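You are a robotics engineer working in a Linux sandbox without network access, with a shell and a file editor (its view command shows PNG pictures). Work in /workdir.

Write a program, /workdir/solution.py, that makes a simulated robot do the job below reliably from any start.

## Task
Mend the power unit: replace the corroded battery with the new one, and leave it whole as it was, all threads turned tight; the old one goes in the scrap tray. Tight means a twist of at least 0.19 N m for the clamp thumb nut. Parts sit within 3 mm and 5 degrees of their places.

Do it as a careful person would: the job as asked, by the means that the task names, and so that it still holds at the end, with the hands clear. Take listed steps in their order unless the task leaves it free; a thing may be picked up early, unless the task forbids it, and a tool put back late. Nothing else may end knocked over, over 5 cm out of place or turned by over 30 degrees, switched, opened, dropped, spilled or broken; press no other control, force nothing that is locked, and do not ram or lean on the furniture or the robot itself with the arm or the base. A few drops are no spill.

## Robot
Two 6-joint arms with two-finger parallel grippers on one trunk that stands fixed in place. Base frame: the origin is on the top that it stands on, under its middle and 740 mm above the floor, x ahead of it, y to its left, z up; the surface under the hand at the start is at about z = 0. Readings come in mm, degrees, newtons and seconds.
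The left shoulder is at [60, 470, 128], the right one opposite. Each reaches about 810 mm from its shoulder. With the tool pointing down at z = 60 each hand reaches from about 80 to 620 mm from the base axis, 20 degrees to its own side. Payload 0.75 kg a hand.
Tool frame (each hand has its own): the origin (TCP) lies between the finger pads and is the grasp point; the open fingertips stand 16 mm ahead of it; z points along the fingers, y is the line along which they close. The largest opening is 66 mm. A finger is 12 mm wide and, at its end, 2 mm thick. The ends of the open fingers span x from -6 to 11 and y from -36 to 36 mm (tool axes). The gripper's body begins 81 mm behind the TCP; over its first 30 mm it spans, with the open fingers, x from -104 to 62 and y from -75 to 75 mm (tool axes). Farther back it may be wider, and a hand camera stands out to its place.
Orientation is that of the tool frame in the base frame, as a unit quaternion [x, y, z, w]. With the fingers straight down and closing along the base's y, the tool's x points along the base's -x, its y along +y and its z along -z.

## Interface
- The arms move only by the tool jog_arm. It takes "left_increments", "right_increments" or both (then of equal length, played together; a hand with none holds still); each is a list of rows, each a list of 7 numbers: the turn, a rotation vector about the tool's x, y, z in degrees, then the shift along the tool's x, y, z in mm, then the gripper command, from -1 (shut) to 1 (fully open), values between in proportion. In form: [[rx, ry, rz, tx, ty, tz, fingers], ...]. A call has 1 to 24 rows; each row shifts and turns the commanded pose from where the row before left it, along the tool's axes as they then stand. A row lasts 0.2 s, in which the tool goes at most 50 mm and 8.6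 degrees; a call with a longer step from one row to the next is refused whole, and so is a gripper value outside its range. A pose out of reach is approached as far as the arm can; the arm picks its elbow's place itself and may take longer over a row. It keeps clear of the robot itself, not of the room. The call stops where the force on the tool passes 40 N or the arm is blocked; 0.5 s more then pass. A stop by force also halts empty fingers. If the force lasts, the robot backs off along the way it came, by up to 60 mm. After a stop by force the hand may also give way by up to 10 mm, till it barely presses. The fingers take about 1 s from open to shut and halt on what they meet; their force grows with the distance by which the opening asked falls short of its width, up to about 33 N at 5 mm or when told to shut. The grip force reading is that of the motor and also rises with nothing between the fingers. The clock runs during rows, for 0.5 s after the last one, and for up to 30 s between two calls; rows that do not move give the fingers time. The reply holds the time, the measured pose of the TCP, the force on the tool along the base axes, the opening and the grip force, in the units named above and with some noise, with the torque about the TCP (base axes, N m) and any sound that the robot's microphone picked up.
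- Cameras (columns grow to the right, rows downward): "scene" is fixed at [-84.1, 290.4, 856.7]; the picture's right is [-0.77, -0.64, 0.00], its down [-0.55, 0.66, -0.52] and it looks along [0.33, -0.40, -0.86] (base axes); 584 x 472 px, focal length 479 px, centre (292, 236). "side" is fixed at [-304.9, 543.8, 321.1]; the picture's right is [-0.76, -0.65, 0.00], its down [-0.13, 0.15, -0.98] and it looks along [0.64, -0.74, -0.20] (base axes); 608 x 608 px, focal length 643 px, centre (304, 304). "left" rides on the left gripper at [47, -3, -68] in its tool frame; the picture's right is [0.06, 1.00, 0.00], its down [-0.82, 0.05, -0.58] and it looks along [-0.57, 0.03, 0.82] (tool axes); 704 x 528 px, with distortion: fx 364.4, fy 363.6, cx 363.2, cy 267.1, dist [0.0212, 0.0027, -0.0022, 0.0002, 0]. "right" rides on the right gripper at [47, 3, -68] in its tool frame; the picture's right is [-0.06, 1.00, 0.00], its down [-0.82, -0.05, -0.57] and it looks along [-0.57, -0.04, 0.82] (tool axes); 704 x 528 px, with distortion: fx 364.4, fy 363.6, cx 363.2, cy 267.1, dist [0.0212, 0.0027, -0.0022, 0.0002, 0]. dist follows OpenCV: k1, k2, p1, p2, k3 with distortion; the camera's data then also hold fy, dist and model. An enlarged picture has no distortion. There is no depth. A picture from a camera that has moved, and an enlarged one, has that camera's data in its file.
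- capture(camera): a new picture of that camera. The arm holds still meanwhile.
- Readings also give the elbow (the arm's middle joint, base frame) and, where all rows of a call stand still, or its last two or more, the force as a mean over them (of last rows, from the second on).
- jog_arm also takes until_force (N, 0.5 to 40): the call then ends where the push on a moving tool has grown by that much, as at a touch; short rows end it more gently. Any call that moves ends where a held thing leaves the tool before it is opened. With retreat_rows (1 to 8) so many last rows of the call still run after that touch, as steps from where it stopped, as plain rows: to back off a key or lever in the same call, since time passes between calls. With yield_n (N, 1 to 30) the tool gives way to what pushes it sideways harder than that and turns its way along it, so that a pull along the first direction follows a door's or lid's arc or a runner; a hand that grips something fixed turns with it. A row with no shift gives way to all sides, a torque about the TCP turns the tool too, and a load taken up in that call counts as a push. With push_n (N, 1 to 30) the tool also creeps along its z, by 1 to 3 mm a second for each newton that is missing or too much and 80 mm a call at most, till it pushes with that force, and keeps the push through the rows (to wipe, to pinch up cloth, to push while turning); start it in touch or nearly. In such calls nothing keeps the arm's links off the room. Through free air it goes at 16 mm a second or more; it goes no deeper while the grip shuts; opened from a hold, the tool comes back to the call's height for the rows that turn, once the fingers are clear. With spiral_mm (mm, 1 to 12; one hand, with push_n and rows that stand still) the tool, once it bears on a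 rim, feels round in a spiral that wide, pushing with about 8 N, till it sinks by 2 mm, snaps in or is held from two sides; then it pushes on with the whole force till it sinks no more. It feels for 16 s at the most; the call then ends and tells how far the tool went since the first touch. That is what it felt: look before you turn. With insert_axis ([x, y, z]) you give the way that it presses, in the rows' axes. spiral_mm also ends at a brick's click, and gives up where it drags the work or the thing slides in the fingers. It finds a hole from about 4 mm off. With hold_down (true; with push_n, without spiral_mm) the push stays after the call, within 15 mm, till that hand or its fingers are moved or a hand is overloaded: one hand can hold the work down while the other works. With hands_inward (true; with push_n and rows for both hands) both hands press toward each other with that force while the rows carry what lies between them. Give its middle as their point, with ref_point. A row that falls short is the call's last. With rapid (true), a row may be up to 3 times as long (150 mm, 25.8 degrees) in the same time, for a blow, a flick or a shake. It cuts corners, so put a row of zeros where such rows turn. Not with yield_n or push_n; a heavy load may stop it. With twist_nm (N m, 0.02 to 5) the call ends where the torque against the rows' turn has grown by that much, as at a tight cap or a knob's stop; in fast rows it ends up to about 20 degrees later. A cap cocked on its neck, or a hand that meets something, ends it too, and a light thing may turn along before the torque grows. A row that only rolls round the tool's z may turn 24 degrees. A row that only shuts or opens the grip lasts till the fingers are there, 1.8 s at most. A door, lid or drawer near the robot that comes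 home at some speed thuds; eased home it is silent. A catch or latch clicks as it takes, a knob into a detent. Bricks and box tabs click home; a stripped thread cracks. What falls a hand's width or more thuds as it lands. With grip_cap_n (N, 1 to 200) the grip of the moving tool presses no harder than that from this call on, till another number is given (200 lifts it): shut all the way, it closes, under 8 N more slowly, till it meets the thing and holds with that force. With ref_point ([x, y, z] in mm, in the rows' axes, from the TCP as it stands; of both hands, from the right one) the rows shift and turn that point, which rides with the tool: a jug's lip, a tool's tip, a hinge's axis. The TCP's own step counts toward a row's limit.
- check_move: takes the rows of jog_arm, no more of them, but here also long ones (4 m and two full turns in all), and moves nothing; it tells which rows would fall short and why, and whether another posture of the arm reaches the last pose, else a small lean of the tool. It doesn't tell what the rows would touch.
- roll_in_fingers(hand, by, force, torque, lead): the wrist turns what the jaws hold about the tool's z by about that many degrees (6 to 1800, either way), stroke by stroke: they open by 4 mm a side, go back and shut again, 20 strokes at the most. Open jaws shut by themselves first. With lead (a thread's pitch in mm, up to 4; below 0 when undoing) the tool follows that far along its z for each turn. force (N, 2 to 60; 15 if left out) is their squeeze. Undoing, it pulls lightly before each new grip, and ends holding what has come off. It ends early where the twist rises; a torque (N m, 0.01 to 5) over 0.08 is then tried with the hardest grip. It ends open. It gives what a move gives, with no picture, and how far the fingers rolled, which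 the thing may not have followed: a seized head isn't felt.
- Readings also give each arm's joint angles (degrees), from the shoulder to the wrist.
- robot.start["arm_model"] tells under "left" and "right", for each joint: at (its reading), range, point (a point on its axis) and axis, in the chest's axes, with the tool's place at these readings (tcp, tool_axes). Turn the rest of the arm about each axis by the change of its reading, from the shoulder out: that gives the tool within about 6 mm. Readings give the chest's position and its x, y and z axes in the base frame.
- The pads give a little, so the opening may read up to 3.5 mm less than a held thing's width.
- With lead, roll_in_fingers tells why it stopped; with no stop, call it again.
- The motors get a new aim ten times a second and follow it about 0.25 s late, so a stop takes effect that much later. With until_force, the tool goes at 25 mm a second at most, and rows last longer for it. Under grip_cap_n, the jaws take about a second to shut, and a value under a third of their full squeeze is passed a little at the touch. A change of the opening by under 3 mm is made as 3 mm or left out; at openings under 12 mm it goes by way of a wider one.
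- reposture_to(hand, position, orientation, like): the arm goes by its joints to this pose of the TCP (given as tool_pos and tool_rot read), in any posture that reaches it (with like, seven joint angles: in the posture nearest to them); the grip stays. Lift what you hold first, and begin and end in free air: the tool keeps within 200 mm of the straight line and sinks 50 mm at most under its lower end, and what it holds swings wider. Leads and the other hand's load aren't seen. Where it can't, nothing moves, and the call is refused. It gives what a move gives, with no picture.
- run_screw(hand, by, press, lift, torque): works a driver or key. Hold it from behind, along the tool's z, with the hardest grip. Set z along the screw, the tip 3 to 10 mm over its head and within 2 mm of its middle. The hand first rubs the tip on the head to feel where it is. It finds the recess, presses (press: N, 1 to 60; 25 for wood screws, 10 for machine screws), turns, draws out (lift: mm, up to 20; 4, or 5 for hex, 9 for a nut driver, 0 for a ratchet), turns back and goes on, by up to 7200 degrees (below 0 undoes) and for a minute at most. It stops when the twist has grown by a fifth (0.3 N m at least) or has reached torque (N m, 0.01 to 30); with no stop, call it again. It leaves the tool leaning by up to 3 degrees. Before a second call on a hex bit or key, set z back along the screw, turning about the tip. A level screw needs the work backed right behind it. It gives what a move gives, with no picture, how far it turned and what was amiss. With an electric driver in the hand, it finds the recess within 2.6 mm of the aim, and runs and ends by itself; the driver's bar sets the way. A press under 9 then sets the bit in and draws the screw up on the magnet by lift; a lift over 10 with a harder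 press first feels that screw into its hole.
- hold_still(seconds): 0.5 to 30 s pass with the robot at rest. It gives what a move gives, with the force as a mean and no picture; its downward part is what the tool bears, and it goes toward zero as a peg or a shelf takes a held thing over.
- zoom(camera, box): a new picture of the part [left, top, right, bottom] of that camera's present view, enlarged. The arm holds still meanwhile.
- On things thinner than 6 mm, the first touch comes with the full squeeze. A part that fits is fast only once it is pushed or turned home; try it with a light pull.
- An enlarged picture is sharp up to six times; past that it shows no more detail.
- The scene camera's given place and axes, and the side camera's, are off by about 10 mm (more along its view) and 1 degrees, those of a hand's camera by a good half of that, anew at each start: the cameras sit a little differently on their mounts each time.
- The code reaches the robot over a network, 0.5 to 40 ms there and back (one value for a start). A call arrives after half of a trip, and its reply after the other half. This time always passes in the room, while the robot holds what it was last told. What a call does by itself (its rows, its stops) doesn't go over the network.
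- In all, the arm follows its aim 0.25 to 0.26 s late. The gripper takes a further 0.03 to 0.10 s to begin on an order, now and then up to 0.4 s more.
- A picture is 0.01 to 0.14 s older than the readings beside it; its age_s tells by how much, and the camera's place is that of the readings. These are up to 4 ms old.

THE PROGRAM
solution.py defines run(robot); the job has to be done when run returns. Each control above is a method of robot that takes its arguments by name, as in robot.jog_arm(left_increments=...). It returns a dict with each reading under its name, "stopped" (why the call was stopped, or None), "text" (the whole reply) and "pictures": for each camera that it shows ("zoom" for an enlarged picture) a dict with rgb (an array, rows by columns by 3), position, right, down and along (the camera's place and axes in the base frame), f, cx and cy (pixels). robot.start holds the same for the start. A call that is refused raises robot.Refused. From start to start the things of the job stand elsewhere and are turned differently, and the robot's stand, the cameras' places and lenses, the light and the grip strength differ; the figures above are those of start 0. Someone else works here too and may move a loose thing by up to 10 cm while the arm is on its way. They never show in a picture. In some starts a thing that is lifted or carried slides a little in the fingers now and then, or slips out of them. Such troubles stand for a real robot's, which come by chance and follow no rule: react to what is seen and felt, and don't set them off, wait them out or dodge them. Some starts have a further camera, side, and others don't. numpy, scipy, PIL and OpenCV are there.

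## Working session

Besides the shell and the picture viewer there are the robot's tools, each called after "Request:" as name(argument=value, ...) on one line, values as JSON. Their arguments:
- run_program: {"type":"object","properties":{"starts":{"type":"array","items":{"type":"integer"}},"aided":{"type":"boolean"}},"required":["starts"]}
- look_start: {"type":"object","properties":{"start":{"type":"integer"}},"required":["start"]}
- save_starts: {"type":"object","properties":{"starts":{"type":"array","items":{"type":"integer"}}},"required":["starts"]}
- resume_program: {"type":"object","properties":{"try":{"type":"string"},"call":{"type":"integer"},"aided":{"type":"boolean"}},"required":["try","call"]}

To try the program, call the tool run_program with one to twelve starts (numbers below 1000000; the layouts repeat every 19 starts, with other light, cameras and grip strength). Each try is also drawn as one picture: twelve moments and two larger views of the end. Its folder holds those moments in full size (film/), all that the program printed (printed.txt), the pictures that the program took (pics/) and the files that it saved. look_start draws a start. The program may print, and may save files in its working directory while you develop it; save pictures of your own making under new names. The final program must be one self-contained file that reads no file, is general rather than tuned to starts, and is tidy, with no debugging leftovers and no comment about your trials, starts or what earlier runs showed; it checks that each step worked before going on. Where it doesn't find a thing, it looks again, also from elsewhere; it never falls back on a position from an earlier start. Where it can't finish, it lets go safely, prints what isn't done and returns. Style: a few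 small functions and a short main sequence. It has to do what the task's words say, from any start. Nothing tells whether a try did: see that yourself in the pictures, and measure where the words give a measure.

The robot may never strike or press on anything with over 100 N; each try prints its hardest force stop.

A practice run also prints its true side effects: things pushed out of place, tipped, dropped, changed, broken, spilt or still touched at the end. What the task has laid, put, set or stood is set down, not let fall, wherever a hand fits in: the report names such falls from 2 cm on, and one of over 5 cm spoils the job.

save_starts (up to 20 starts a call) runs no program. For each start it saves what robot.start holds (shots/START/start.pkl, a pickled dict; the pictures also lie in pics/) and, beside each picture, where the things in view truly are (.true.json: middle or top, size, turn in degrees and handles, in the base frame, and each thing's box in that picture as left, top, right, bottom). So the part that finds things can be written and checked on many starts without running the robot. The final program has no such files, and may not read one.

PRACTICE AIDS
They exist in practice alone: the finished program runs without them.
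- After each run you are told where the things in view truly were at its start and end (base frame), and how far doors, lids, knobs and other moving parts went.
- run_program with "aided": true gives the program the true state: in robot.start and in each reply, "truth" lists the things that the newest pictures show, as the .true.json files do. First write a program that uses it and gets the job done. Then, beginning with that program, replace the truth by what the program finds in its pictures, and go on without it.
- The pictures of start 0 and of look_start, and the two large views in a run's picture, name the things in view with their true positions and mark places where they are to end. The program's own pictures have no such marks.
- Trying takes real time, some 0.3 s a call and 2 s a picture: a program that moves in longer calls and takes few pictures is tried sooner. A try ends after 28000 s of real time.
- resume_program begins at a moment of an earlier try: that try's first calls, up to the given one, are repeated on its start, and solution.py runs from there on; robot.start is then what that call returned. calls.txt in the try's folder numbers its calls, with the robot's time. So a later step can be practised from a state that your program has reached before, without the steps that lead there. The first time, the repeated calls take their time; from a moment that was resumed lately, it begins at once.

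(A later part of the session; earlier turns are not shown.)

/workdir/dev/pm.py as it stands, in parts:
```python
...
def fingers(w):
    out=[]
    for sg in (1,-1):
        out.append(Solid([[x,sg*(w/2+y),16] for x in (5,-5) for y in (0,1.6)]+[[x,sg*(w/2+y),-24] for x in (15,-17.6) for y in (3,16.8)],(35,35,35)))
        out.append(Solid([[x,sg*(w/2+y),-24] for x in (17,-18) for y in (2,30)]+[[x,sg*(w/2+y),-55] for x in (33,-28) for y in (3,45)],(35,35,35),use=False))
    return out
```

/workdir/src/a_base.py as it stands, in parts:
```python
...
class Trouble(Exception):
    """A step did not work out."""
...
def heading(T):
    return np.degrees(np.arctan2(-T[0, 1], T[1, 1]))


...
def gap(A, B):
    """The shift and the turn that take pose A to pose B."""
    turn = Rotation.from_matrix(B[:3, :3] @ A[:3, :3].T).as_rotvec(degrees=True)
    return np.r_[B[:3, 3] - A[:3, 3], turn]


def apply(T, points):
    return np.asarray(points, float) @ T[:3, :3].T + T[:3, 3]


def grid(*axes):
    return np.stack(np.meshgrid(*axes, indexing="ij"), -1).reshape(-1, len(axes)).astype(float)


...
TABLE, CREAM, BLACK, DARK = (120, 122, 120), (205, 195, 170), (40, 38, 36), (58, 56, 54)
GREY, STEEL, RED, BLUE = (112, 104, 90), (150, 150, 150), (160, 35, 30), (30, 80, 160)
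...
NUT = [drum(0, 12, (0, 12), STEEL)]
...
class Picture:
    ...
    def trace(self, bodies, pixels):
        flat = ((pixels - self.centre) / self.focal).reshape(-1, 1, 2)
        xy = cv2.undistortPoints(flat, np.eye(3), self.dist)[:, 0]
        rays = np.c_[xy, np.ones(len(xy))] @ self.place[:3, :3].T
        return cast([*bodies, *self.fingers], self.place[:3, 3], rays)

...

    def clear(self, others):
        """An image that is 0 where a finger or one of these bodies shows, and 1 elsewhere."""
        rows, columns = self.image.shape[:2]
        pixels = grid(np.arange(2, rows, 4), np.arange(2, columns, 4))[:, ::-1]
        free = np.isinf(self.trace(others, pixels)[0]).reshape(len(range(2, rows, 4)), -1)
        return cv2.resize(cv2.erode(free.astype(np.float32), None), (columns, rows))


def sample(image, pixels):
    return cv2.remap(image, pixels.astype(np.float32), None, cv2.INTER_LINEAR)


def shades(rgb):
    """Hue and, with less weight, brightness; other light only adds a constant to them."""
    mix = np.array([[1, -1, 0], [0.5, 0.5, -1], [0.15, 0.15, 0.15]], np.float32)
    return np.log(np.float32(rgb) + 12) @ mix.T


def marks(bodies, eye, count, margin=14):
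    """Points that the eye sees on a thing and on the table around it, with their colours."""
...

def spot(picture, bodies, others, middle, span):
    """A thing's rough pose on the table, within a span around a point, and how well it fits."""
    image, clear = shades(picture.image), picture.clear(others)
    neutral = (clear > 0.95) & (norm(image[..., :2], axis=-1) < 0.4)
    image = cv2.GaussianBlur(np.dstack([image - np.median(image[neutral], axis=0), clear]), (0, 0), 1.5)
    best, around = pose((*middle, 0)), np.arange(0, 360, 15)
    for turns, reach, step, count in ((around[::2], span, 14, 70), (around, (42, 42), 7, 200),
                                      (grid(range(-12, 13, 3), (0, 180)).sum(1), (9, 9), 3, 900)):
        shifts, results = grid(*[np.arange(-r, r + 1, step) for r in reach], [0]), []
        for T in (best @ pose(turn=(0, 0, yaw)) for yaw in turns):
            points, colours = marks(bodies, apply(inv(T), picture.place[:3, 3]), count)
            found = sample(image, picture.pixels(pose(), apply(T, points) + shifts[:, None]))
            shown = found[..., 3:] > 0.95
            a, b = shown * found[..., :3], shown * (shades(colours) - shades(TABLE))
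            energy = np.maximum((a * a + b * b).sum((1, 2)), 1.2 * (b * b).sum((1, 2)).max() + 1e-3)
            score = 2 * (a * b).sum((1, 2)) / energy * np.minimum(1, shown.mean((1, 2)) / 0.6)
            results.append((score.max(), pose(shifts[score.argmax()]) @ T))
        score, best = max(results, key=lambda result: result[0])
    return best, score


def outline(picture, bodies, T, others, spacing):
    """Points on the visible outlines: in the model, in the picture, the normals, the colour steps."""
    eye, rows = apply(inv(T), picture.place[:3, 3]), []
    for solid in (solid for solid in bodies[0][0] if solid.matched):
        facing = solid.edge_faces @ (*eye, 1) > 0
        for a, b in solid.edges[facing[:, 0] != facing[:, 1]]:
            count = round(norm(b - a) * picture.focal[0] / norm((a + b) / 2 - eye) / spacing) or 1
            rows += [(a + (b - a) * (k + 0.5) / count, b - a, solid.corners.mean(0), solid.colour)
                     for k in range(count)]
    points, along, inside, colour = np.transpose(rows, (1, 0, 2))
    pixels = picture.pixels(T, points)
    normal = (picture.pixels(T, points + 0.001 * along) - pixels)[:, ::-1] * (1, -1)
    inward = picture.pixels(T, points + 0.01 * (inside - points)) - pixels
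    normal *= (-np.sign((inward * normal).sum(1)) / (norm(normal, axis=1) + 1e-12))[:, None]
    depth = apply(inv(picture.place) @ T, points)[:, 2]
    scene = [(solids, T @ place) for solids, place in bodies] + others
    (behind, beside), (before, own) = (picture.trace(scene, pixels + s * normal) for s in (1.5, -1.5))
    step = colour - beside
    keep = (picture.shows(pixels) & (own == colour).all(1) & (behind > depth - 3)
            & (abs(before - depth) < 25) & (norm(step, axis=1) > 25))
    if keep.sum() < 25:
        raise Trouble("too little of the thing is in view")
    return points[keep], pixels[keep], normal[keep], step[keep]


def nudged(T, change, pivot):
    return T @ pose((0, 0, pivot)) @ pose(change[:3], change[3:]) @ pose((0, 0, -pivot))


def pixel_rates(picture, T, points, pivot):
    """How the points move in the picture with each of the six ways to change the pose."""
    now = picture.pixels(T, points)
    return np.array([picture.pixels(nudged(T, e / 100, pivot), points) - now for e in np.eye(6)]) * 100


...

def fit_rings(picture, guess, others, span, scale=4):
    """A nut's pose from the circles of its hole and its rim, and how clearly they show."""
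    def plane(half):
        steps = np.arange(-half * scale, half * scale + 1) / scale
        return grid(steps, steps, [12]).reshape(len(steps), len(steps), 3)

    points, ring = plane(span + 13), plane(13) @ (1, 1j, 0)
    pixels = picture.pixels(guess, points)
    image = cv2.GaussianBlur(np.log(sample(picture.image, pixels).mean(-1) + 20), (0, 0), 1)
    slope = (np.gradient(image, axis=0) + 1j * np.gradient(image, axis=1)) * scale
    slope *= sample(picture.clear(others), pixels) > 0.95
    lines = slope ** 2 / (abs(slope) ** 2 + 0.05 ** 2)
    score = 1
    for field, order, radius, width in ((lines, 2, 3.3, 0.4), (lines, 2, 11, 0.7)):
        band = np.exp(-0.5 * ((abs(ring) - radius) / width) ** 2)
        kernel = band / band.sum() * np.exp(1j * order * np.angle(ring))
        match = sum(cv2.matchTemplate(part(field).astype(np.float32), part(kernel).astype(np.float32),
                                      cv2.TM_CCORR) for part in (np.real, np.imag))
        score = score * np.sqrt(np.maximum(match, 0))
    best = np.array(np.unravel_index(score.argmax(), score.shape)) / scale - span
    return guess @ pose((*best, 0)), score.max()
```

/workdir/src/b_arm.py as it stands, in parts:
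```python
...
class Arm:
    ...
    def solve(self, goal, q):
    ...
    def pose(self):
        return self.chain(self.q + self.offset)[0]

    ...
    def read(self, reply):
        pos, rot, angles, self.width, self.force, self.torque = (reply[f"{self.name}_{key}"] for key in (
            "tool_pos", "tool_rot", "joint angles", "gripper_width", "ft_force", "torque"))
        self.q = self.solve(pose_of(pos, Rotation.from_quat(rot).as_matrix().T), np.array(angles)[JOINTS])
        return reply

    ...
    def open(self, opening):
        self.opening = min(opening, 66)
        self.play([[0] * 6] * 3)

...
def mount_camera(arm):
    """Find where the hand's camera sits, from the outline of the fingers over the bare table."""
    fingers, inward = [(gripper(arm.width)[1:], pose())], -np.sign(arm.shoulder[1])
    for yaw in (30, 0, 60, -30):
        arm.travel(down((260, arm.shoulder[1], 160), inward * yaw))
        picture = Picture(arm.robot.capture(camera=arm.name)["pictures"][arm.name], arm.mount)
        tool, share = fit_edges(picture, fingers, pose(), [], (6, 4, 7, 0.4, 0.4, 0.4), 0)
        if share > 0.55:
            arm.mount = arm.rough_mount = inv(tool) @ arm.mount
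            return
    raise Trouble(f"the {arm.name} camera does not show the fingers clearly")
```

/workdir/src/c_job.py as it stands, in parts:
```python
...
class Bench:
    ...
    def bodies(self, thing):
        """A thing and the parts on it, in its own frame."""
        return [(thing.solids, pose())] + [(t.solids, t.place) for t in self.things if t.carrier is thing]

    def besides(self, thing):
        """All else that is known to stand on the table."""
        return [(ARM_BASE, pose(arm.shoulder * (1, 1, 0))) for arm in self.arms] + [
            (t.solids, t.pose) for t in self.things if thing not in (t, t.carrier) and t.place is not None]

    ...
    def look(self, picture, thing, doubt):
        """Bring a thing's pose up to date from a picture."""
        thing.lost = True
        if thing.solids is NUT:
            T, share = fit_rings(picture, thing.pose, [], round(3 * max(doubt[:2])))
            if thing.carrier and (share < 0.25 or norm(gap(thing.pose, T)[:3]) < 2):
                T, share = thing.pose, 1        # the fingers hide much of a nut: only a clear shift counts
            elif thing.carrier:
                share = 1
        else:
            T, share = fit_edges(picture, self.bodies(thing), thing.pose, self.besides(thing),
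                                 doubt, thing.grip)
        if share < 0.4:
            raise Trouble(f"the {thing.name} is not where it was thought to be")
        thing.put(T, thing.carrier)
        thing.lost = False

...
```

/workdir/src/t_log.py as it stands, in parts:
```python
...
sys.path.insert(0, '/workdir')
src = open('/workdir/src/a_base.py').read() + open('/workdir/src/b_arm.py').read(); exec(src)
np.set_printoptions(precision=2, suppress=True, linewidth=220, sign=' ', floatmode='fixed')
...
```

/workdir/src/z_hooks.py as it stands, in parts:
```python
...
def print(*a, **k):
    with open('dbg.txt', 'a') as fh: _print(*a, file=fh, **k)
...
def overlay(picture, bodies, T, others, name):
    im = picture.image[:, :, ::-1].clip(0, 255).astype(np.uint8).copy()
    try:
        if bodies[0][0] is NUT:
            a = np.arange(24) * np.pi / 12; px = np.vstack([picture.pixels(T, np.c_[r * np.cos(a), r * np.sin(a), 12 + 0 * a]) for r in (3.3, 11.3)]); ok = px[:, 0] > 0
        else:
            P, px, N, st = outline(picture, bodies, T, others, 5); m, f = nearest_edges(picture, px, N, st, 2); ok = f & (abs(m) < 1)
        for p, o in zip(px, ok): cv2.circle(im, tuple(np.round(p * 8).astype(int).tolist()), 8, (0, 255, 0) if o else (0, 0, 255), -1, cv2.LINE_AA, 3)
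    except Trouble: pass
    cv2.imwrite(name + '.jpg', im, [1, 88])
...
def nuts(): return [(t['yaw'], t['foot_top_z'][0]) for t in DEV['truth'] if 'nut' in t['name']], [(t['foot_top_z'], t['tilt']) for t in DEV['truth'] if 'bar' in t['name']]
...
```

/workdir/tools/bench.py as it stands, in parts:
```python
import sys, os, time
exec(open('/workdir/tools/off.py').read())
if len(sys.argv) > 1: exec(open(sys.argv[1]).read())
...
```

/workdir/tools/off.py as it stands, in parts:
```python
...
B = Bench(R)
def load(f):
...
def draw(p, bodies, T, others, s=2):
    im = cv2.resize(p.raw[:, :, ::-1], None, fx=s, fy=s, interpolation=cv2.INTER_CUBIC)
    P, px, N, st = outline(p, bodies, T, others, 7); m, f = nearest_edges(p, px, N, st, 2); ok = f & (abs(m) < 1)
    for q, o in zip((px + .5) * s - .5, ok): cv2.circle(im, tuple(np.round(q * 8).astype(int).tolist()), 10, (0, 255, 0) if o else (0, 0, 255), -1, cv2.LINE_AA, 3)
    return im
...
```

View /tmp/a.png

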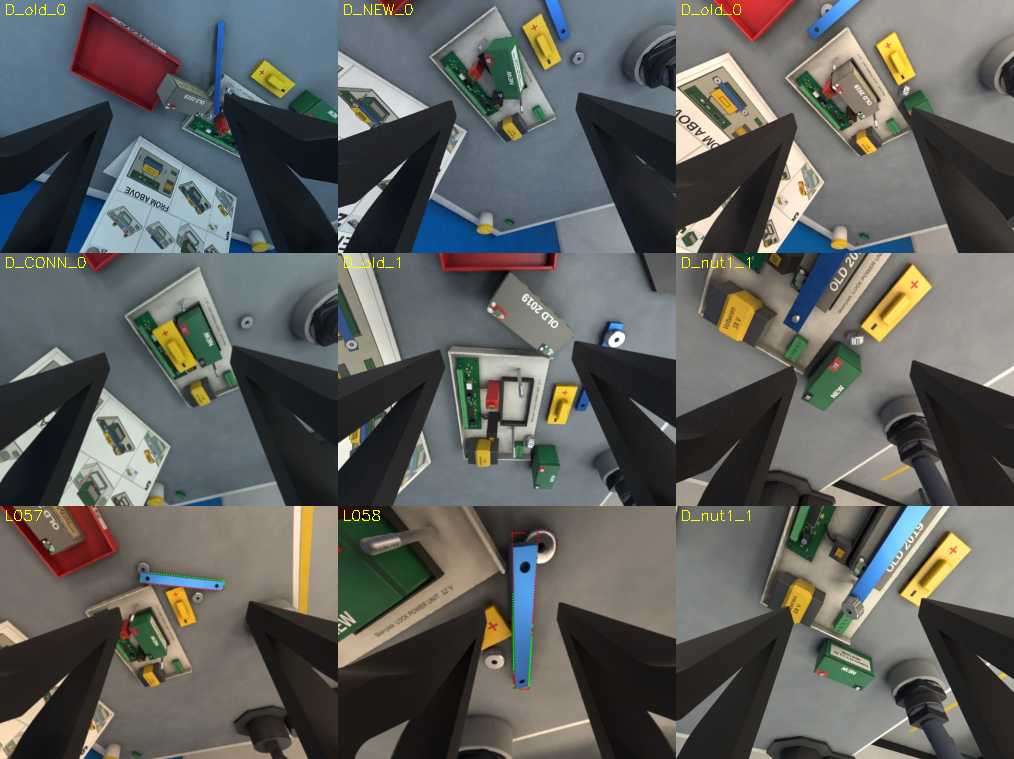

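```bash
cd /workdir; python3 - <<'E'
p='src/a_base.py'; s=open(p).read()
a=s.index("    def clear(self, others):"); b=s.index("def sample(")
s=s[:a]+'''    def render(self, bodies):
        """The picture that these bodies would give, and an image that is 1 off the fingers."""
        rows, columns = self.image.shape[:2]
        pixels = grid(np.arange(2, rows, 4), np.arange(2, columns, 4))[:, ::-1]
        layers = np.c_[self.trace(bodies, pixels)[1], np.isinf(self.trace([], pixels)[0])]
        layers = cv2.resize(np.float32(layers.reshape(len(range(2, rows, 4)), -1, 4)), (columns, rows))
        return layers[..., :3], cv2.erode(layers[..., 3], np.ones((9, 9)))


'''+s[b:]
a=s.index("def spot("); b=s.index("def outline(")
s=s[:a]+'''def spot(picture, bodies, others, middle, span):
    """A thing's rough pose on the table, within a span around a point, and how well it fits."""
    image, (known, clear) = shades(picture.image), picture.render(others)
    known = shades(known) - shades(TABLE)
    image -= np.median(image[(clear > 0.95) & (norm(image[..., :2], axis=-1) < 0.4)], axis=0)
    news, known = (cv2.GaussianBlur(layer, (0, 0), 1.5) for layer in (np.dstack([image - known, clear]), known))
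    best, around = pose((*middle, 0)), np.arange(0, 360, 15)
    for turns, reach, step, count in ((around[::2], span, 14, 70), (around, (42, 42), 7, 200),
                                      (grid(range(-12, 13, 3), (0, 180)).sum(1), (9, 9), 3, 900)):
        shifts, results = grid(*[np.arange(-r, r + 1, step) for r in reach], [0]), []
        for T in (best @ pose(turn=(0, 0, yaw)) for yaw in turns):
            points, colours = marks(bodies, apply(inv(T), picture.place[:3, 3]), count)
            pixels = picture.pixels(pose(), apply(T, points) + shifts[:, None])
            found, own = sample(news, pixels), shades(colours) - shades(TABLE)
            shown = found[..., 3:] > 0.95
            a, b = shown * found[..., :3], shown * (own - own.any(1, keepdims=True) * sample(known, pixels))
            energy = np.maximum((a * a + b * b).sum((1, 2)), 1.2 * (own * own * shown).sum((1, 2)).max() + 1e-3)
            score = 2 * (a * b).sum((1, 2)) / energy * np.minimum(1, shown.mean((1, 2)) / 0.6)
            results.append((score.max(), pose(shifts[score.argmax()]) @ T))
        score, best = max(results, key=lambda result: result[0])
    return best, score


'''+s[b:]
s=s.replace('''    if keep.sum() < 25:
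        raise Trouble("too little of the thing is in view")
    return points[keep], pixels[keep], normal[keep], step[keep]
''','''    return points[keep], pixels[keep], normal[keep], step[keep]
''')
a=s.index("def pixel_rates("); b=s.index("def fit_rings(")
s=s[:a]+'''def outlines(pictures, bodies, T, others, spacing, pivot):
    """The outlines in pictures stacked one under the other, and how they move with the pose."""
    found = []
    for number, picture in enumerate(pictures):
        points, pixels, normal, step = outline(picture, bodies, T, others, spacing)
        rates = [picture.pixels(nudged(T, e / 100, pivot), points) - pixels for e in np.eye(6)]
        found.append((pixels + (0, number * len(picture.image)), normal, step, np.stack(rates, 1) * 100))
    pixels, normal, step, rates = map(np.concatenate, zip(*found))
    if len(pixels) < 25:
        raise Trouble("too little of the thing is in view")
    return pixels, normal, step, rates.swapaxes(0, 1)


def search_edges(image, pixels, normal, step, rates):
    """Try many changes of pose, from coarse to fine, for the one that lays an outline on edges."""
    ways, effect, parts = np.linalg.svd((rates * normal).sum(-1) / np.sqrt(len(pixels)), False)
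    weight = effect ** 2 / (effect ** 2 + 0.3) @ parts ** 2     # favours the few points that fix a way
    weight = (weight / weight.sum() + 1 / len(weight)) / 2
    size = norm(step, axis=1, keepdims=True)
    step = (step / size / (size + 30)).astype(np.float32)
    rng = np.random.default_rng(0)
    tries, blur = rng.normal(0, 1.3, (3000, 6)), max(effect[0] / 3, 2)
    while True:
        soft, at = cv2.GaussianBlur(image, (0, 0), 0.6 * blur), np.tensordot(tries, rates, 1)
        inner, outer = (np.clip(pixels + at + s * normal, 0, np.array(image.shape[1::-1]) - 1)
                        for s in (-blur, blur))
        rise = np.einsum("tpc,pc->tp", sample(soft, inner) - sample(soft, outer), step)
        tries = tries[np.argsort(0.0015 * (tries ** 2).sum(1) - np.tanh(2 * rise) @ weight)[:60]]
        if blur <= 1.5:
            return tries[0]
        spread = rng.normal(size=(1500, 6)) * np.minimum(0.5 * blur / (effect + 1e-6), 1)
        tries, blur = np.vstack([tries, rng.choice(tries, 1500) + spread @ ways.T]), 0.72 * blur


def nearest_edges(image, pixels, normal, step, reach):
    """How far along each normal the expected colour step lies, and whether there is one."""
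    offsets = np.arange(-reach - 2, reach + 3)
    profile = sample(image, pixels[:, None] + offsets[:, None] * normal[:, None])
    rise = np.einsum("poc,pc->po", profile[:, :-2] - profile[:, 2:], step / norm(step, axis=1)[:, None])
    before, here, after, offsets = rise[:, :-2], rise[:, 1:-1], rise[:, 2:], offsets[2:-2]
    merit = (here >= before) * (here >= after) * (here > 5) * np.sqrt(abs(here))
    best = np.arange(len(pixels)), (merit * np.exp(-0.5 * (offsets / reach) ** 2)).argmax(1)
    fraction = 0.5 * (before - after) / np.minimum(before - 2 * here + after, -1e-6)
    return offsets[best[1]] + np.clip(fraction[best], -0.5, 0.5), merit[best] > 0


def fit_edges(pictures, bodies, guess, others, doubt, pivot):
    """The pose that lays the outline on the pictures' edges, and the share of it that fits."""
    image, doubt = np.vstack([picture.image for picture in pictures]), np.array(doubt, float)
    *line, rates = outlines(pictures, bodies, guess, others, 7, pivot)
    T = nudged(guess, doubt * search_edges(image, *line, rates * doubt[:, None, None]), pivot)
    for reach in (5, 4, 3, 2):
        pixels, normal, step, rates = outlines(pictures, bodies, T, others, 5, pivot)
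        miss, found = nearest_edges(image, pixels, normal, step, reach)
        rates, change = (rates * normal).sum(-1), np.zeros(6)
        moved = gap(pose(), pose((0, 0, -pivot)) @ inv(guess) @ T @ pose((0, 0, pivot)))
        for scale in reach / np.array([2, 3, 4, 5, 5]):
            weight = 0.6 * found / (1 + ((miss - change @ rates) / scale) ** 2) ** 2
            change = np.linalg.solve(rates * weight @ rates.T + np.diag(doubt ** -2),
                                     rates @ (weight * miss) - moved / doubt ** 2)
        T = nudged(T, change, pivot)
    return T, np.mean(found & (abs(miss - change @ rates) < 1))


'''+s[b:]
s=s.replace("    slope *= sample(picture.clear(others), pixels) > 0.95\n","    known, clear = picture.render(others)\n    slope *= sample(clear * (known != STEEL).any(-1), pixels) > 0.95\n")
open(p,'w').write(s)
p='src/b_arm.py'; s=open(p).read()
s=s.replace("fit_edges(picture, fingers,","fit_edges([picture], fingers,")
open(p,'w').write(s)
p='src/c_job.py'; s=open(p).read()
s=s.replace("fit_edges(picture, self.bodies(thing)","fit_edges([picture], self.bodies(thing)")
open(p,'w').write(s)
for p in ('src/z_hooks.py','tools/off.py'):
    s=open(p).read(); s=s.replace("nearest_edges(picture, px","nearest_edges(picture.image, px").replace("nearest_edges(p, px","nearest_edges(p.image, px"); open(p,'w').write(s)
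E
cat > tools/drops.py <<'E'
import os, time
exec(open('/workdir/tools/off.py').read())
KEY={'old battery':'corroded','clamp bar':'clamp bar','new battery':'new battery','connector':'connector','thumb nut':'nut'}
def sets(pat):
    for f in sorted(glob.glob(f'/workdir/runs/{pat}/D_*_0.pkl')):
        ps=[]
        for k in range(3):
            L,p,t=load(f[:-5]+f'{k}.pkl'); ps.append(p)
            if k==0: L0=L
        step=f.split('D_')[1][:-6]
        t=B.nuts[int(step[-1])] if 'nut' in L['name'] else next(x for x in B.things if x.name==L['name'])
        tr=[x for x in L0['truth']+L['truth'] if KEY[t.name] in x['name']]
        u=next((x for x in L0['truth']+L['truth'] if 'lock power' in x['name']),None)
        off=apply(B.unit.pose,(28,30,39))-u['centre'] if u else np.zeros(3)
        yield f.split('/')[3][4:]+' '+step, ps, t, [(np.array(x['centre'])+off*(1,1,0),x['yaw'],x['tilt']) for x in tr]
E
cat > /tmp/d1.py <<'E'
exec(open('/workdir/tools/drops.py').read())
for name,ps,t,tr in sets('068*'):
    if t.solids is NUT: continue
    t0=time.time(); others=B.besides(t); bodies=B.bodies(t)
    T,score=spot(ps[0],bodies,others,t.pose[:2,3],(140,140))
    c=np.vstack([s.corners for s in t.solids]); mid=np.array([0,0,c[:,2].max()/2]); eye=ps[0].place[:3,3]
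    res=[]
    for h in (0,20,40,60):
        G=pose((eye-apply(T,mid))*h/(eye[2]-mid[2]))@T
        try:
            for d in ((7,7,9,10,10,6),(3,3,3,5,5,3)): G,q=fit_edges(ps,bodies,G,others,d,mid[2])
        except Trouble: q=0
        res.append((q,G))
    q,G=max(res,key=lambda r:r[0])
    print(f'{name:16s} spot {score:.2f} q',[int(100*r[0]) for r in res],'err',apply(G,mid)-tr[0][0],'yaw',round((heading(G)-90-tr[0][1]+180)%360-180),'tilt',round(np.degrees(np.arccos(G[2,2]))),tr[0][2],'z',tr[0][0][2],round(time.time()-t0))
E
python3 /tmp/d1.py
```

```text
start0 BAR       spot 0.84 q [21, 68, 66, 66] err [ 1.4 -0.6 -0.2] yaw -178 tilt 6 0 z 64.0 2
start1 bar       spot 0.81 q [81, 81, 71, 72] err [-3.1  3.7 -2.5] yaw 177 tilt 1 0 z 5.0 2
start1 conn      spot 0.88 q [70, 79, 51, 54] err [-2.3  7.  10.8] yaw 0 tilt 8 0 z 13.0 2
start1 fetch     spot 0.68 q [40, 33, 31, 20] err [-0.5  1.   1.7] yaw -2 tilt 3 0 z 28.0 3
start10 old      spot 0.87 q [23, 20, 17, 12] err [ 38.2 -20.9 -20.2] yaw -142 tilt 10 0 z 28.0 3
start11 bar      spot 0.89 q [69, 70, 67, 24] err [  2.7 -25.9   1.5] yaw 1 tilt 3 0 z 5.0 2
start11 old      spot 0.91 q [66, 66, 33, 28] err [ 3.6 -2.  -0.9] yaw 2 tilt 2 0 z 32.0 2
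start15 old      spot 0.68 q [34, 32, 26, 26] err [-1.6 -3.8 -3.9] yaw 2 tilt 15 7 z 40.0 3
start2 BAR       spot 0.88 q [80, 79, 80, 21] err [ 1.  -1.  -0.2] yaw 0 tilt 0 180 z 5.0 2
start2 CONN      spot 0.80 q [37, 64, 68, 64] err [0.5 0.3 0.1] yaw 180 tilt 0 0 z 72.0 2
start3 bar       spot 0.93 q [0, 75, 75, 70] err [ 0.3 -0.5 -0.2] yaw -180 tilt 1 0 z 64.0 2
start3 old       spot 0.81 q [12, 12, 11, 14] err [-27.  -36.7  28.9] yaw 90 tilt 14 23 z 44.0 3
start4 bar       spot 0.77 q [91, 62, 63, 22] err [-0.  -2.6 -1.4] yaw 0 tilt 5 0 z 5.0 2
start6 NEW       spot 0.82 q [61, 61, 61, 29] err [-0.5  0.2 -1.2] yaw 0 tilt 19 20 z 46.0 3
start7 old       spot 0.78 q [13, 15, 15, 12] err [-128.1   45.    24.3] yaw 7 tilt 9 0 z 28.0 2
```

```bash
cd /workdir && wc -l src/* && cat src/a_base.py
```

```text
  384 src/a_base.py
  256 src/b_arm.py
  446 src/c_job.py
   27 src/t_log.py
   21 src/t_spot.py
   35 src/x1.py
   35 src/x2.py
    9 src/x3.py
   19 src/x4.py
   18 src/x5.py
   10 src/x6.py
   36 src/x7.py
  127 src/z_hooks.py
 1423 total
"""Replace the battery of the power unit. Lengths are in mm, angles in degrees.

Each hand camera matches solid models of the things to the edges in its picture. A few such
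views of the unit calibrate the arms; a fresh view precedes every grasp and every fitting.
"""
from contextlib import suppress

import cv2
import numpy as np
from numpy.linalg import inv, norm
from scipy.optimize import least_squares
from scipy.spatial import ConvexHull
from scipy.spatial.transform import Rotation


class Trouble(Exception):
    """A step did not work out."""


# ---------------------------------------------------------------- geometry

def pose(shift=(0, 0, 0), turn=(0, 0, 0)):
    T = np.eye(4)
    T[:3, :3] = cv2.Rodrigues(np.radians(np.array(turn, float)))[0]
    T[:3, 3] = shift
    return T


def pose_of(origin, axes):
    return pose(origin, Rotation.from_matrix(np.transpose(axes)).as_rotvec(degrees=True))


def down(point, yaw):
    """The tool at a point, fingers down."""
    return pose(point, (0, 0, yaw)) @ pose(turn=(0, 180, 0))


def raised(T, height):
    return pose((0, 0, height)) @ T


def heading(T):
    return np.degrees(np.arctan2(-T[0, 1], T[1, 1]))


def upright(T, height=0):
    return pose((*T[:2, 3], height), (0, 0, heading(T)))


def gap(A, B):
    """The shift and the turn that take pose A to pose B."""
    turn = Rotation.from_matrix(B[:3, :3] @ A[:3, :3].T).as_rotvec(degrees=True)
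    return np.r_[B[:3, 3] - A[:3, 3], turn]


def apply(T, points):
    return np.asarray(points, float) @ T[:3, :3].T + T[:3, 3]


def grid(*axes):
    return np.stack(np.meshgrid(*axes, indexing="ij"), -1).reshape(-1, len(axes)).astype(float)


class Solid:
    """A coloured convex body. One that is not 'matched' only hides others."""

    def __init__(self, corners, colour, matched=True):
        self.corners, self.colour, self.matched = np.array(corners, float), colour, matched
        hull = ConvexHull(self.corners)
        faces = hull.equations
        self.planes = faces[np.unique(faces.round(5), axis=0, return_index=True)[1]]
        edges = np.array([(i, j, *np.delete(hull.simplices[i], k))
                          for i, near in enumerate(hull.neighbors) for k, j in enumerate(near)
                          if j > i and faces[i, :3] @ faces[j, :3] < 0.99999])
        self.edge_faces, self.edges = faces[edges[:, :2]], self.corners[edges[:, 2:]]

    def heights(self, points):
        return points @ self.planes[:, :3].T + self.planes[:, 3]

    def hit(self, eye, rays):
        slope = rays @ self.planes[:, :3].T
        reach = -self.heights(eye) / np.where(abs(slope) < 1e-9, 1e-9, slope)
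        enter = np.where(slope <= -1e-9, reach, 0).max(1)
        leave = np.where(slope > -1e-9, reach, np.inf).min(1)
        return np.where(enter < leave, enter, np.inf)


def box(x, y, z, colour, bevel=0, matched=True):
    corners = grid(x, y, z)
    if bevel:
        inward = np.sign(corners.mean(0) - corners) * bevel
        corners = np.vstack([corners + inward * axes for axes in 1 - np.eye(3)])
    return Solid(corners, colour, matched)


def drum(y, radius, z, colour):
    angles = np.arange(12) * np.pi / 6
    corners = [(radius * np.cos(a), y + radius * np.sin(a), h) for a in angles for h in z]
    return Solid(corners, colour, matched=False)


def walls(x, y, z, thick, colour):
    return [box((x[0], x[0] + thick), y, z, colour), box((x[1] - thick, x[1]), y, z, colour),
            box(x, (y[0], y[0] + thick), z, colour), box(x, (y[1] - thick, y[1]), z, colour)]


def cast(bodies, eye, rays):
    """How far each ray goes till it meets one of the bodies, and the colour there."""
    depth, colour = np.full(len(rays), np.inf), np.tile(np.array(TABLE, float), (len(rays), 1))
    for solids, T in bodies:
        own_eye, own_rays = apply(inv(T), eye), rays @ T[:3, :3]
        for solid in solids:
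            reach = solid.hit(own_eye, own_rays)
            colour[reach < depth] = solid.colour
            depth = np.minimum(reach, depth)
    return depth, colour


# ---------------------------------------------------------------- the things

TABLE, CREAM, BLACK, DARK = (120, 122, 120), (205, 195, 170), (40, 38, 36), (58, 56, 54)
GREY, STEEL, RED, BLUE = (112, 104, 90), (150, 150, 150), (160, 35, 30), (30, 80, 160)
YELLOW, GREEN, BOARD, LIME = (220, 165, 30), (38, 100, 55), (18, 72, 42), (60, 140, 70)
STUDS = (-68, 68)

UNIT = [box((-47, 103), (-100, 160), (0, 6.3), CREAM),
        *walls((-47, 103), (-100, 160), (0, 22.7), 2.8, CREAM)[1:],
        *walls((-26.15, 26.15), (-53.15, 53.15), (6.3, 18.1), 3.8, BLACK),
        box((63.9, 98.3), (-84.7, 75.1), (6.3, 9.7), BOARD),
        box((91, 98.5), (-67, 62), (9.7, 20), LIME, matched=False),
        box((-26, -7.6), (112.2, 148), (6.3, 20), LIME),
        box((27.2, 88.5), (104.7, 149.9), (6.3, 39.4), DARK),
        box((43, 72.9), (100.3, 154), (6.3, 45.2), YELLOW, bevel=4.8),
        box((30.3, 47.7), (27.1, 44.7), (6.3, 58.4), BLACK),
        box((30.3, 47.7), (-44.7, -27.1), (6.3, 58.4), RED),
        *[box((35, 43), (y - 4, y + 4), (58.4, 64.8), YELLOW, matched=False) for y in (-36, 36)],
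        *[drum(y, 3, (6.3, 77), STEEL) for y in STUDS]]
TRAY = [box((-60, 60), (-85, 85), (0, 4), RED), *walls((-60, 60), (-85, 85), (0, 30), 3, RED)]
CONNECTOR = [box((-18.6, 18.6), (-45.8, 45.8), (0, 10), YELLOW),
             box((-7, 7), (-20, 20), (10, 26), YELLOW),
             box((-1, 4), (-36, -30), (10, 10.1), RED, matched=False),
             box((3, 6), (31, 39), (10, 10.1), BLACK, matched=False)]
BAR = [box((-8.85, 8.85), (-81.85, 81.85), (0, 10), BLUE)]
NUT = [drum(0, 12, (0, 12), STEEL)]
ARM_BASE = [drum(0, 112, (0, 90), DARK)]


def battery(colour):
    return [box((-21.35, 21.35), (-48.35, 48.35), (0, 52), colour),
            box((10, 21), (-45, -27), (52, 52.2), RED), box((10, 21), (27, 45), (52, 52.2), BLACK),
            *[box((12, 19), (y - 3.5, y + 3.5), (52, 55), STEEL, matched=False) for y in (-36, 36)]]


def gripper(opening):
    """The fingers, their carriers and the camera, in the tool frame."""
    solids = [box((30, 70), (-25, 25), (-100, -58), BLACK, matched=False)]
    for side in (1, -1):
        def section(x, y, z):
            return grid(x, side * (opening / 2 + np.array(y)), [z])
        tip, knuckle = section((-2, 8), (0, 1.6), 16), section((-14.6, 18), (3, 16.8), -24)
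        root = [*section((-15, 20), (2, 30), -24), *section((-25, 36), (3, 45), -55)]
        solids += [Solid([*tip, *knuckle], BLACK), Solid(root, BLACK, matched=False)]
    return solids


class Thing:
    """Its frame stands on the middle of its foot, with y along its length."""

    def __init__(self, name, solids, grip=0, width=0, seat=(0, 0, 0), entry=0):
        self.name, self.solids = name, solids
        self.grip = grip            # height of the TCP when it is held
        self.width = width          # across the fingers
        self.seat = pose(seat)      # its place in the unit
        self.entry = entry          # height over the seat at which it first meets the unit
        self.carrier, self.place, self.lost = None, None, False

    @property
    def pose(self):
        return self.carrier.pose @ self.place if self.carrier else self.place

    def put(self, T, carrier=None):
        """Note where it is, and whether the unit or an arm carries it."""
        self.carrier, self.place = carrier, inv(carrier.pose) @ T if carrier else T


# ---------------------------------------------------------------- seeing

def camera_pose(data):
    return pose_of(data["position"], [data["right"], data["down"], data["along"]])


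class Picture:
    """A camera's picture; 'fingers' are the bodies that always stand in its way."""

    def __init__(self, data, place=None, fingers=()):
        self.image = cv2.GaussianBlur(data["rgb"].astype(np.float32), (0, 0), 0.7)
        self.place, self.fingers = camera_pose(data) if place is None else place, list(fingers)
        self.focal = np.array([data["f"], data.get("fy", data["f"])])
        self.centre = np.array([data["cx"], data["cy"]]) - 0.5
        self.dist = np.array(data.get("dist", np.zeros(5)), float)

    def pixels(self, T, points):
        seen = apply(inv(self.place) @ T, points)
        xy = seen[..., :2] / np.maximum(seen[..., 2:], 1e-3)
        r2 = np.minimum((xy * xy).sum(-1, keepdims=True), 4)
        k1, k2, p1, p2, _ = self.dist
        scale = 1 + k1 * r2 + k2 * r2 * r2 + 2 * (xy @ (p2, p1))[..., None]
        return (xy * scale + r2 * (p2, p1)) * self.focal + self.centre

    def trace(self, bodies, pixels):
        flat = ((pixels - self.centre) / self.focal).reshape(-1, 1, 2)
        xy = cv2.undistortPoints(flat, np.eye(3), self.dist)[:, 0]
        rays = np.c_[xy, np.ones(len(xy))] @ self.place[:3, :3].T
        return cast([*bodies, *self.fingers], self.place[:3, 3], rays)

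    def shows(self, pixels):
        return ((pixels > 4) & (pixels < np.array(self.image.shape[1::-1]) - 5)).all(-1)

    def render(self, bodies):
        """The picture that these bodies would give, and an image that is 1 off the fingers."""
        rows, columns = self.image.shape[:2]
        pixels = grid(np.arange(2, rows, 4), np.arange(2, columns, 4))[:, ::-1]
        layers = np.c_[self.trace(bodies, pixels)[1], np.isinf(self.trace([], pixels)[0])]
        layers = cv2.resize(np.float32(layers.reshape(len(range(2, rows, 4)), -1, 4)), (columns, rows))
        return layers[..., :3], cv2.erode(layers[..., 3], np.ones((9, 9)))


def sample(image, pixels):
    return cv2.remap(image, pixels.astype(np.float32), None, cv2.INTER_LINEAR)


def shades(rgb):
    """Hue and, with less weight, brightness; other light only adds a constant to them."""
    mix = np.array([[1, -1, 0], [0.5, 0.5, -1], [0.15, 0.15, 0.15]], np.float32)
    return np.log(np.float32(rgb) + 12) @ mix.T


def marks(bodies, eye, count, margin=14):
    """Points that the eye sees on a thing and on the table around it, with their colours."""
    corners = np.vstack([apply(T, solid.corners) for solids, T in bodies for solid in solids])
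    shadow = (eye + (corners - eye) * eye[2] / np.maximum(eye[2] - corners[:, 2:], 50))[:, :2]
    low, size = shadow.min(0) - margin, np.ptp(shadow, axis=0) + 2 * margin
    counts = np.ceil(size * np.sqrt(count / size.prod()))
    rays = grid(*[a + s * (np.arange(n) + 0.5) / n for a, s, n in zip(low, size, counts)], [0]) - eye
    depth, colour = cast(bodies, eye, rays)
    return eye + np.minimum(depth, 1)[:, None] * rays, colour


def spot(picture, bodies, others, middle, span):
    """A thing's rough pose on the table, within a span around a point, and how well it fits."""
    image, (known, clear) = shades(picture.image), picture.render(others)
    known = shades(known) - shades(TABLE)
    image -= np.median(image[(clear > 0.95) & (norm(image[..., :2], axis=-1) < 0.4)], axis=0)
    news, known = (cv2.GaussianBlur(layer, (0, 0), 1.5) for layer in (np.dstack([image - known, clear]), known))
    best, around = pose((*middle, 0)), np.arange(0, 360, 15)
    for turns, reach, step, count in ((around[::2], span, 14, 70), (around, (42, 42), 7, 200),
                                      (grid(range(-12, 13, 3), (0, 180)).sum(1), (9, 9), 3, 900)):
        shifts, results = grid(*[np.arange(-r, r + 1, step) for r in reach], [0]), []
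        for T in (best @ pose(turn=(0, 0, yaw)) for yaw in turns):
            points, colours = marks(bodies, apply(inv(T), picture.place[:3, 3]), count)
            pixels = picture.pixels(pose(), apply(T, points) + shifts[:, None])
            found, own = sample(news, pixels), shades(colours) - shades(TABLE)
            shown = found[..., 3:] > 0.95
            a, b = shown * found[..., :3], shown * (own - own.any(1, keepdims=True) * sample(known, pixels))
            energy = np.maximum((a * a + b * b).sum((1, 2)), 1.2 * (own * own * shown).sum((1, 2)).max() + 1e-3)
            score = 2 * (a * b).sum((1, 2)) / energy * np.minimum(1, shown.mean((1, 2)) / 0.6)
            results.append((score.max(), pose(shifts[score.argmax()]) @ T))
        score, best = max(results, key=lambda result: result[0])
    return best, score


def outline(picture, bodies, T, others, spacing):
    """Points on the visible outlines: in the model, in the picture, the normals, the colour steps."""
    eye, rows = apply(inv(T), picture.place[:3, 3]), []
    for solid in (solid for solid in bodies[0][0] if solid.matched):
        facing = solid.edge_faces @ (*eye, 1) > 0
        for a, b in solid.edges[facing[:, 0] != facing[:, 1]]:
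            count = round(norm(b - a) * picture.focal[0] / norm((a + b) / 2 - eye) / spacing) or 1
            rows += [(a + (b - a) * (k + 0.5) / count, b - a, solid.corners.mean(0), solid.colour)
                     for k in range(count)]
    points, along, inside, colour = np.transpose(rows, (1, 0, 2))
    pixels = picture.pixels(T, points)
    normal = (picture.pixels(T, points + 0.001 * along) - pixels)[:, ::-1] * (1, -1)
    inward = picture.pixels(T, points + 0.01 * (inside - points)) - pixels
    normal *= (-np.sign((inward * normal).sum(1)) / (norm(normal, axis=1) + 1e-12))[:, None]
    depth = apply(inv(picture.place) @ T, points)[:, 2]
    scene = [(solids, T @ place) for solids, place in bodies] + others
    (behind, beside), (before, own) = (picture.trace(scene, pixels + s * normal) for s in (1.5, -1.5))
    step = colour - beside
    keep = (picture.shows(pixels) & (own == colour).all(1) & (behind > depth - 3)
            & (abs(before - depth) < 25) & (norm(step, axis=1) > 25))
    return points[keep], pixels[keep], normal[keep], step[keep]


def nudged(T, change, pivot):
    return T @ pose((0, 0, pivot)) @ pose(change[:3], change[3:]) @ pose((0, 0, -pivot))


def outlines(pictures, bodies, T, others, spacing, pivot):
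    """The outlines in pictures stacked one under the other, and how they move with the pose."""
    found = []
    for number, picture in enumerate(pictures):
        points, pixels, normal, step = outline(picture, bodies, T, others, spacing)
        rates = [picture.pixels(nudged(T, e / 100, pivot), points) - pixels for e in np.eye(6)]
        found.append((pixels + (0, number * len(picture.image)), normal, step, np.stack(rates, 1) * 100))
    pixels, normal, step, rates = map(np.concatenate, zip(*found))
    if len(pixels) < 25:
        raise Trouble("too little of the thing is in view")
    return pixels, normal, step, rates.swapaxes(0, 1)


def search_edges(image, pixels, normal, step, rates):
    """Try many changes of pose, from coarse to fine, for the one that lays an outline on edges."""
    ways, effect, parts = np.linalg.svd((rates * normal).sum(-1) / np.sqrt(len(pixels)), False)
    weight = effect ** 2 / (effect ** 2 + 0.3) @ parts ** 2     # favours the few points that fix a way
    weight = (weight / weight.sum() + 1 / len(weight)) / 2
    size = norm(step, axis=1, keepdims=True)
    step = (step / size / (size + 30)).astype(np.float32)
    rng = np.random.default_rng(0)
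    tries, blur = rng.normal(0, 1.3, (3000, 6)), max(effect[0] / 3, 2)
    while True:
        soft, at = cv2.GaussianBlur(image, (0, 0), 0.6 * blur), np.tensordot(tries, rates, 1)
        inner, outer = (np.clip(pixels + at + s * normal, 0, np.array(image.shape[1::-1]) - 1)
                        for s in (-blur, blur))
        rise = np.einsum("tpc,pc->tp", sample(soft, inner) - sample(soft, outer), step)
        tries = tries[np.argsort(0.0015 * (tries ** 2).sum(1) - np.tanh(2 * rise) @ weight)[:60]]
        if blur <= 1.5:
            return tries[0]
        spread = rng.normal(size=(1500, 6)) * np.minimum(0.5 * blur / (effect + 1e-6), 1)
        tries, blur = np.vstack([tries, rng.choice(tries, 1500) + spread @ ways.T]), 0.72 * blur


def nearest_edges(image, pixels, normal, step, reach):
    """How far along each normal the expected colour step lies, and whether there is one."""
    offsets = np.arange(-reach - 2, reach + 3)
    profile = sample(image, pixels[:, None] + offsets[:, None] * normal[:, None])
    rise = np.einsum("poc,pc->po", profile[:, :-2] - profile[:, 2:], step / norm(step, axis=1)[:, None])
    before, here, after, offsets = rise[:, :-2], rise[:, 1:-1], rise[:, 2:], offsets[2:-2]
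    merit = (here >= before) * (here >= after) * (here > 5) * np.sqrt(abs(here))
    best = np.arange(len(pixels)), (merit * np.exp(-0.5 * (offsets / reach) ** 2)).argmax(1)
    fraction = 0.5 * (before - after) / np.minimum(before - 2 * here + after, -1e-6)
    return offsets[best[1]] + np.clip(fraction[best], -0.5, 0.5), merit[best] > 0


def fit_edges(pictures, bodies, guess, others, doubt, pivot):
    """The pose that lays the outline on the pictures' edges, and the share of it that fits."""
    image, doubt = np.vstack([picture.image for picture in pictures]), np.array(doubt, float)
    *line, rates = outlines(pictures, bodies, guess, others, 7, pivot)
    T = nudged(guess, doubt * search_edges(image, *line, rates * doubt[:, None, None]), pivot)
    for reach in (5, 4, 3, 2):
        pixels, normal, step, rates = outlines(pictures, bodies, T, others, 5, pivot)
        miss, found = nearest_edges(image, pixels, normal, step, reach)
        rates, change = (rates * normal).sum(-1), np.zeros(6)
        moved = gap(pose(), pose((0, 0, -pivot)) @ inv(guess) @ T @ pose((0, 0, pivot)))
        for scale in reach / np.array([2, 3, 4, 5, 5]):
            weight = 0.6 * found / (1 + ((miss - change @ rates) / scale) ** 2) ** 2
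            change = np.linalg.solve(rates * weight @ rates.T + np.diag(doubt ** -2),
                                     rates @ (weight * miss) - moved / doubt ** 2)
        T = nudged(T, change, pivot)
    return T, np.mean(found & (abs(miss - change @ rates) < 1))


def fit_rings(picture, guess, others, span, scale=4):
    """A nut's pose from the circles of its hole and its rim, and how clearly they show."""
    def plane(half):
        steps = np.arange(-half * scale, half * scale + 1) / scale
        return grid(steps, steps, [12]).reshape(len(steps), len(steps), 3)

    points, ring = plane(span + 13), plane(13) @ (1, 1j, 0)
    pixels = picture.pixels(guess, points)
    image = cv2.GaussianBlur(np.log(sample(picture.image, pixels).mean(-1) + 20), (0, 0), 1)
    slope = (np.gradient(image, axis=0) + 1j * np.gradient(image, axis=1)) * scale
    known, clear = picture.render(others)
    slope *= sample(clear * (known != STEEL).any(-1), pixels) > 0.95
    lines = slope ** 2 / (abs(slope) ** 2 + 0.05 ** 2)
    score = 1
    for field, order, radius, width in ((lines, 2, 3.3, 0.4), (lines, 2, 11, 0.7)):
        band = np.exp(-0.5 * ((abs(ring) - radius) / width) ** 2)
        kernel = band / band.sum() * np.exp(1j * order * np.angle(ring))
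        match = sum(cv2.matchTemplate(part(field).astype(np.float32), part(kernel).astype(np.float32),
                                      cv2.TM_CCORR) for part in (np.real, np.imag))
        score = score * np.sqrt(np.maximum(match, 0))
    best = np.array(np.unravel_index(score.argmax(), score.shape)) / scale - span
    return guess @ pose((*best, 0)), score.max()
```

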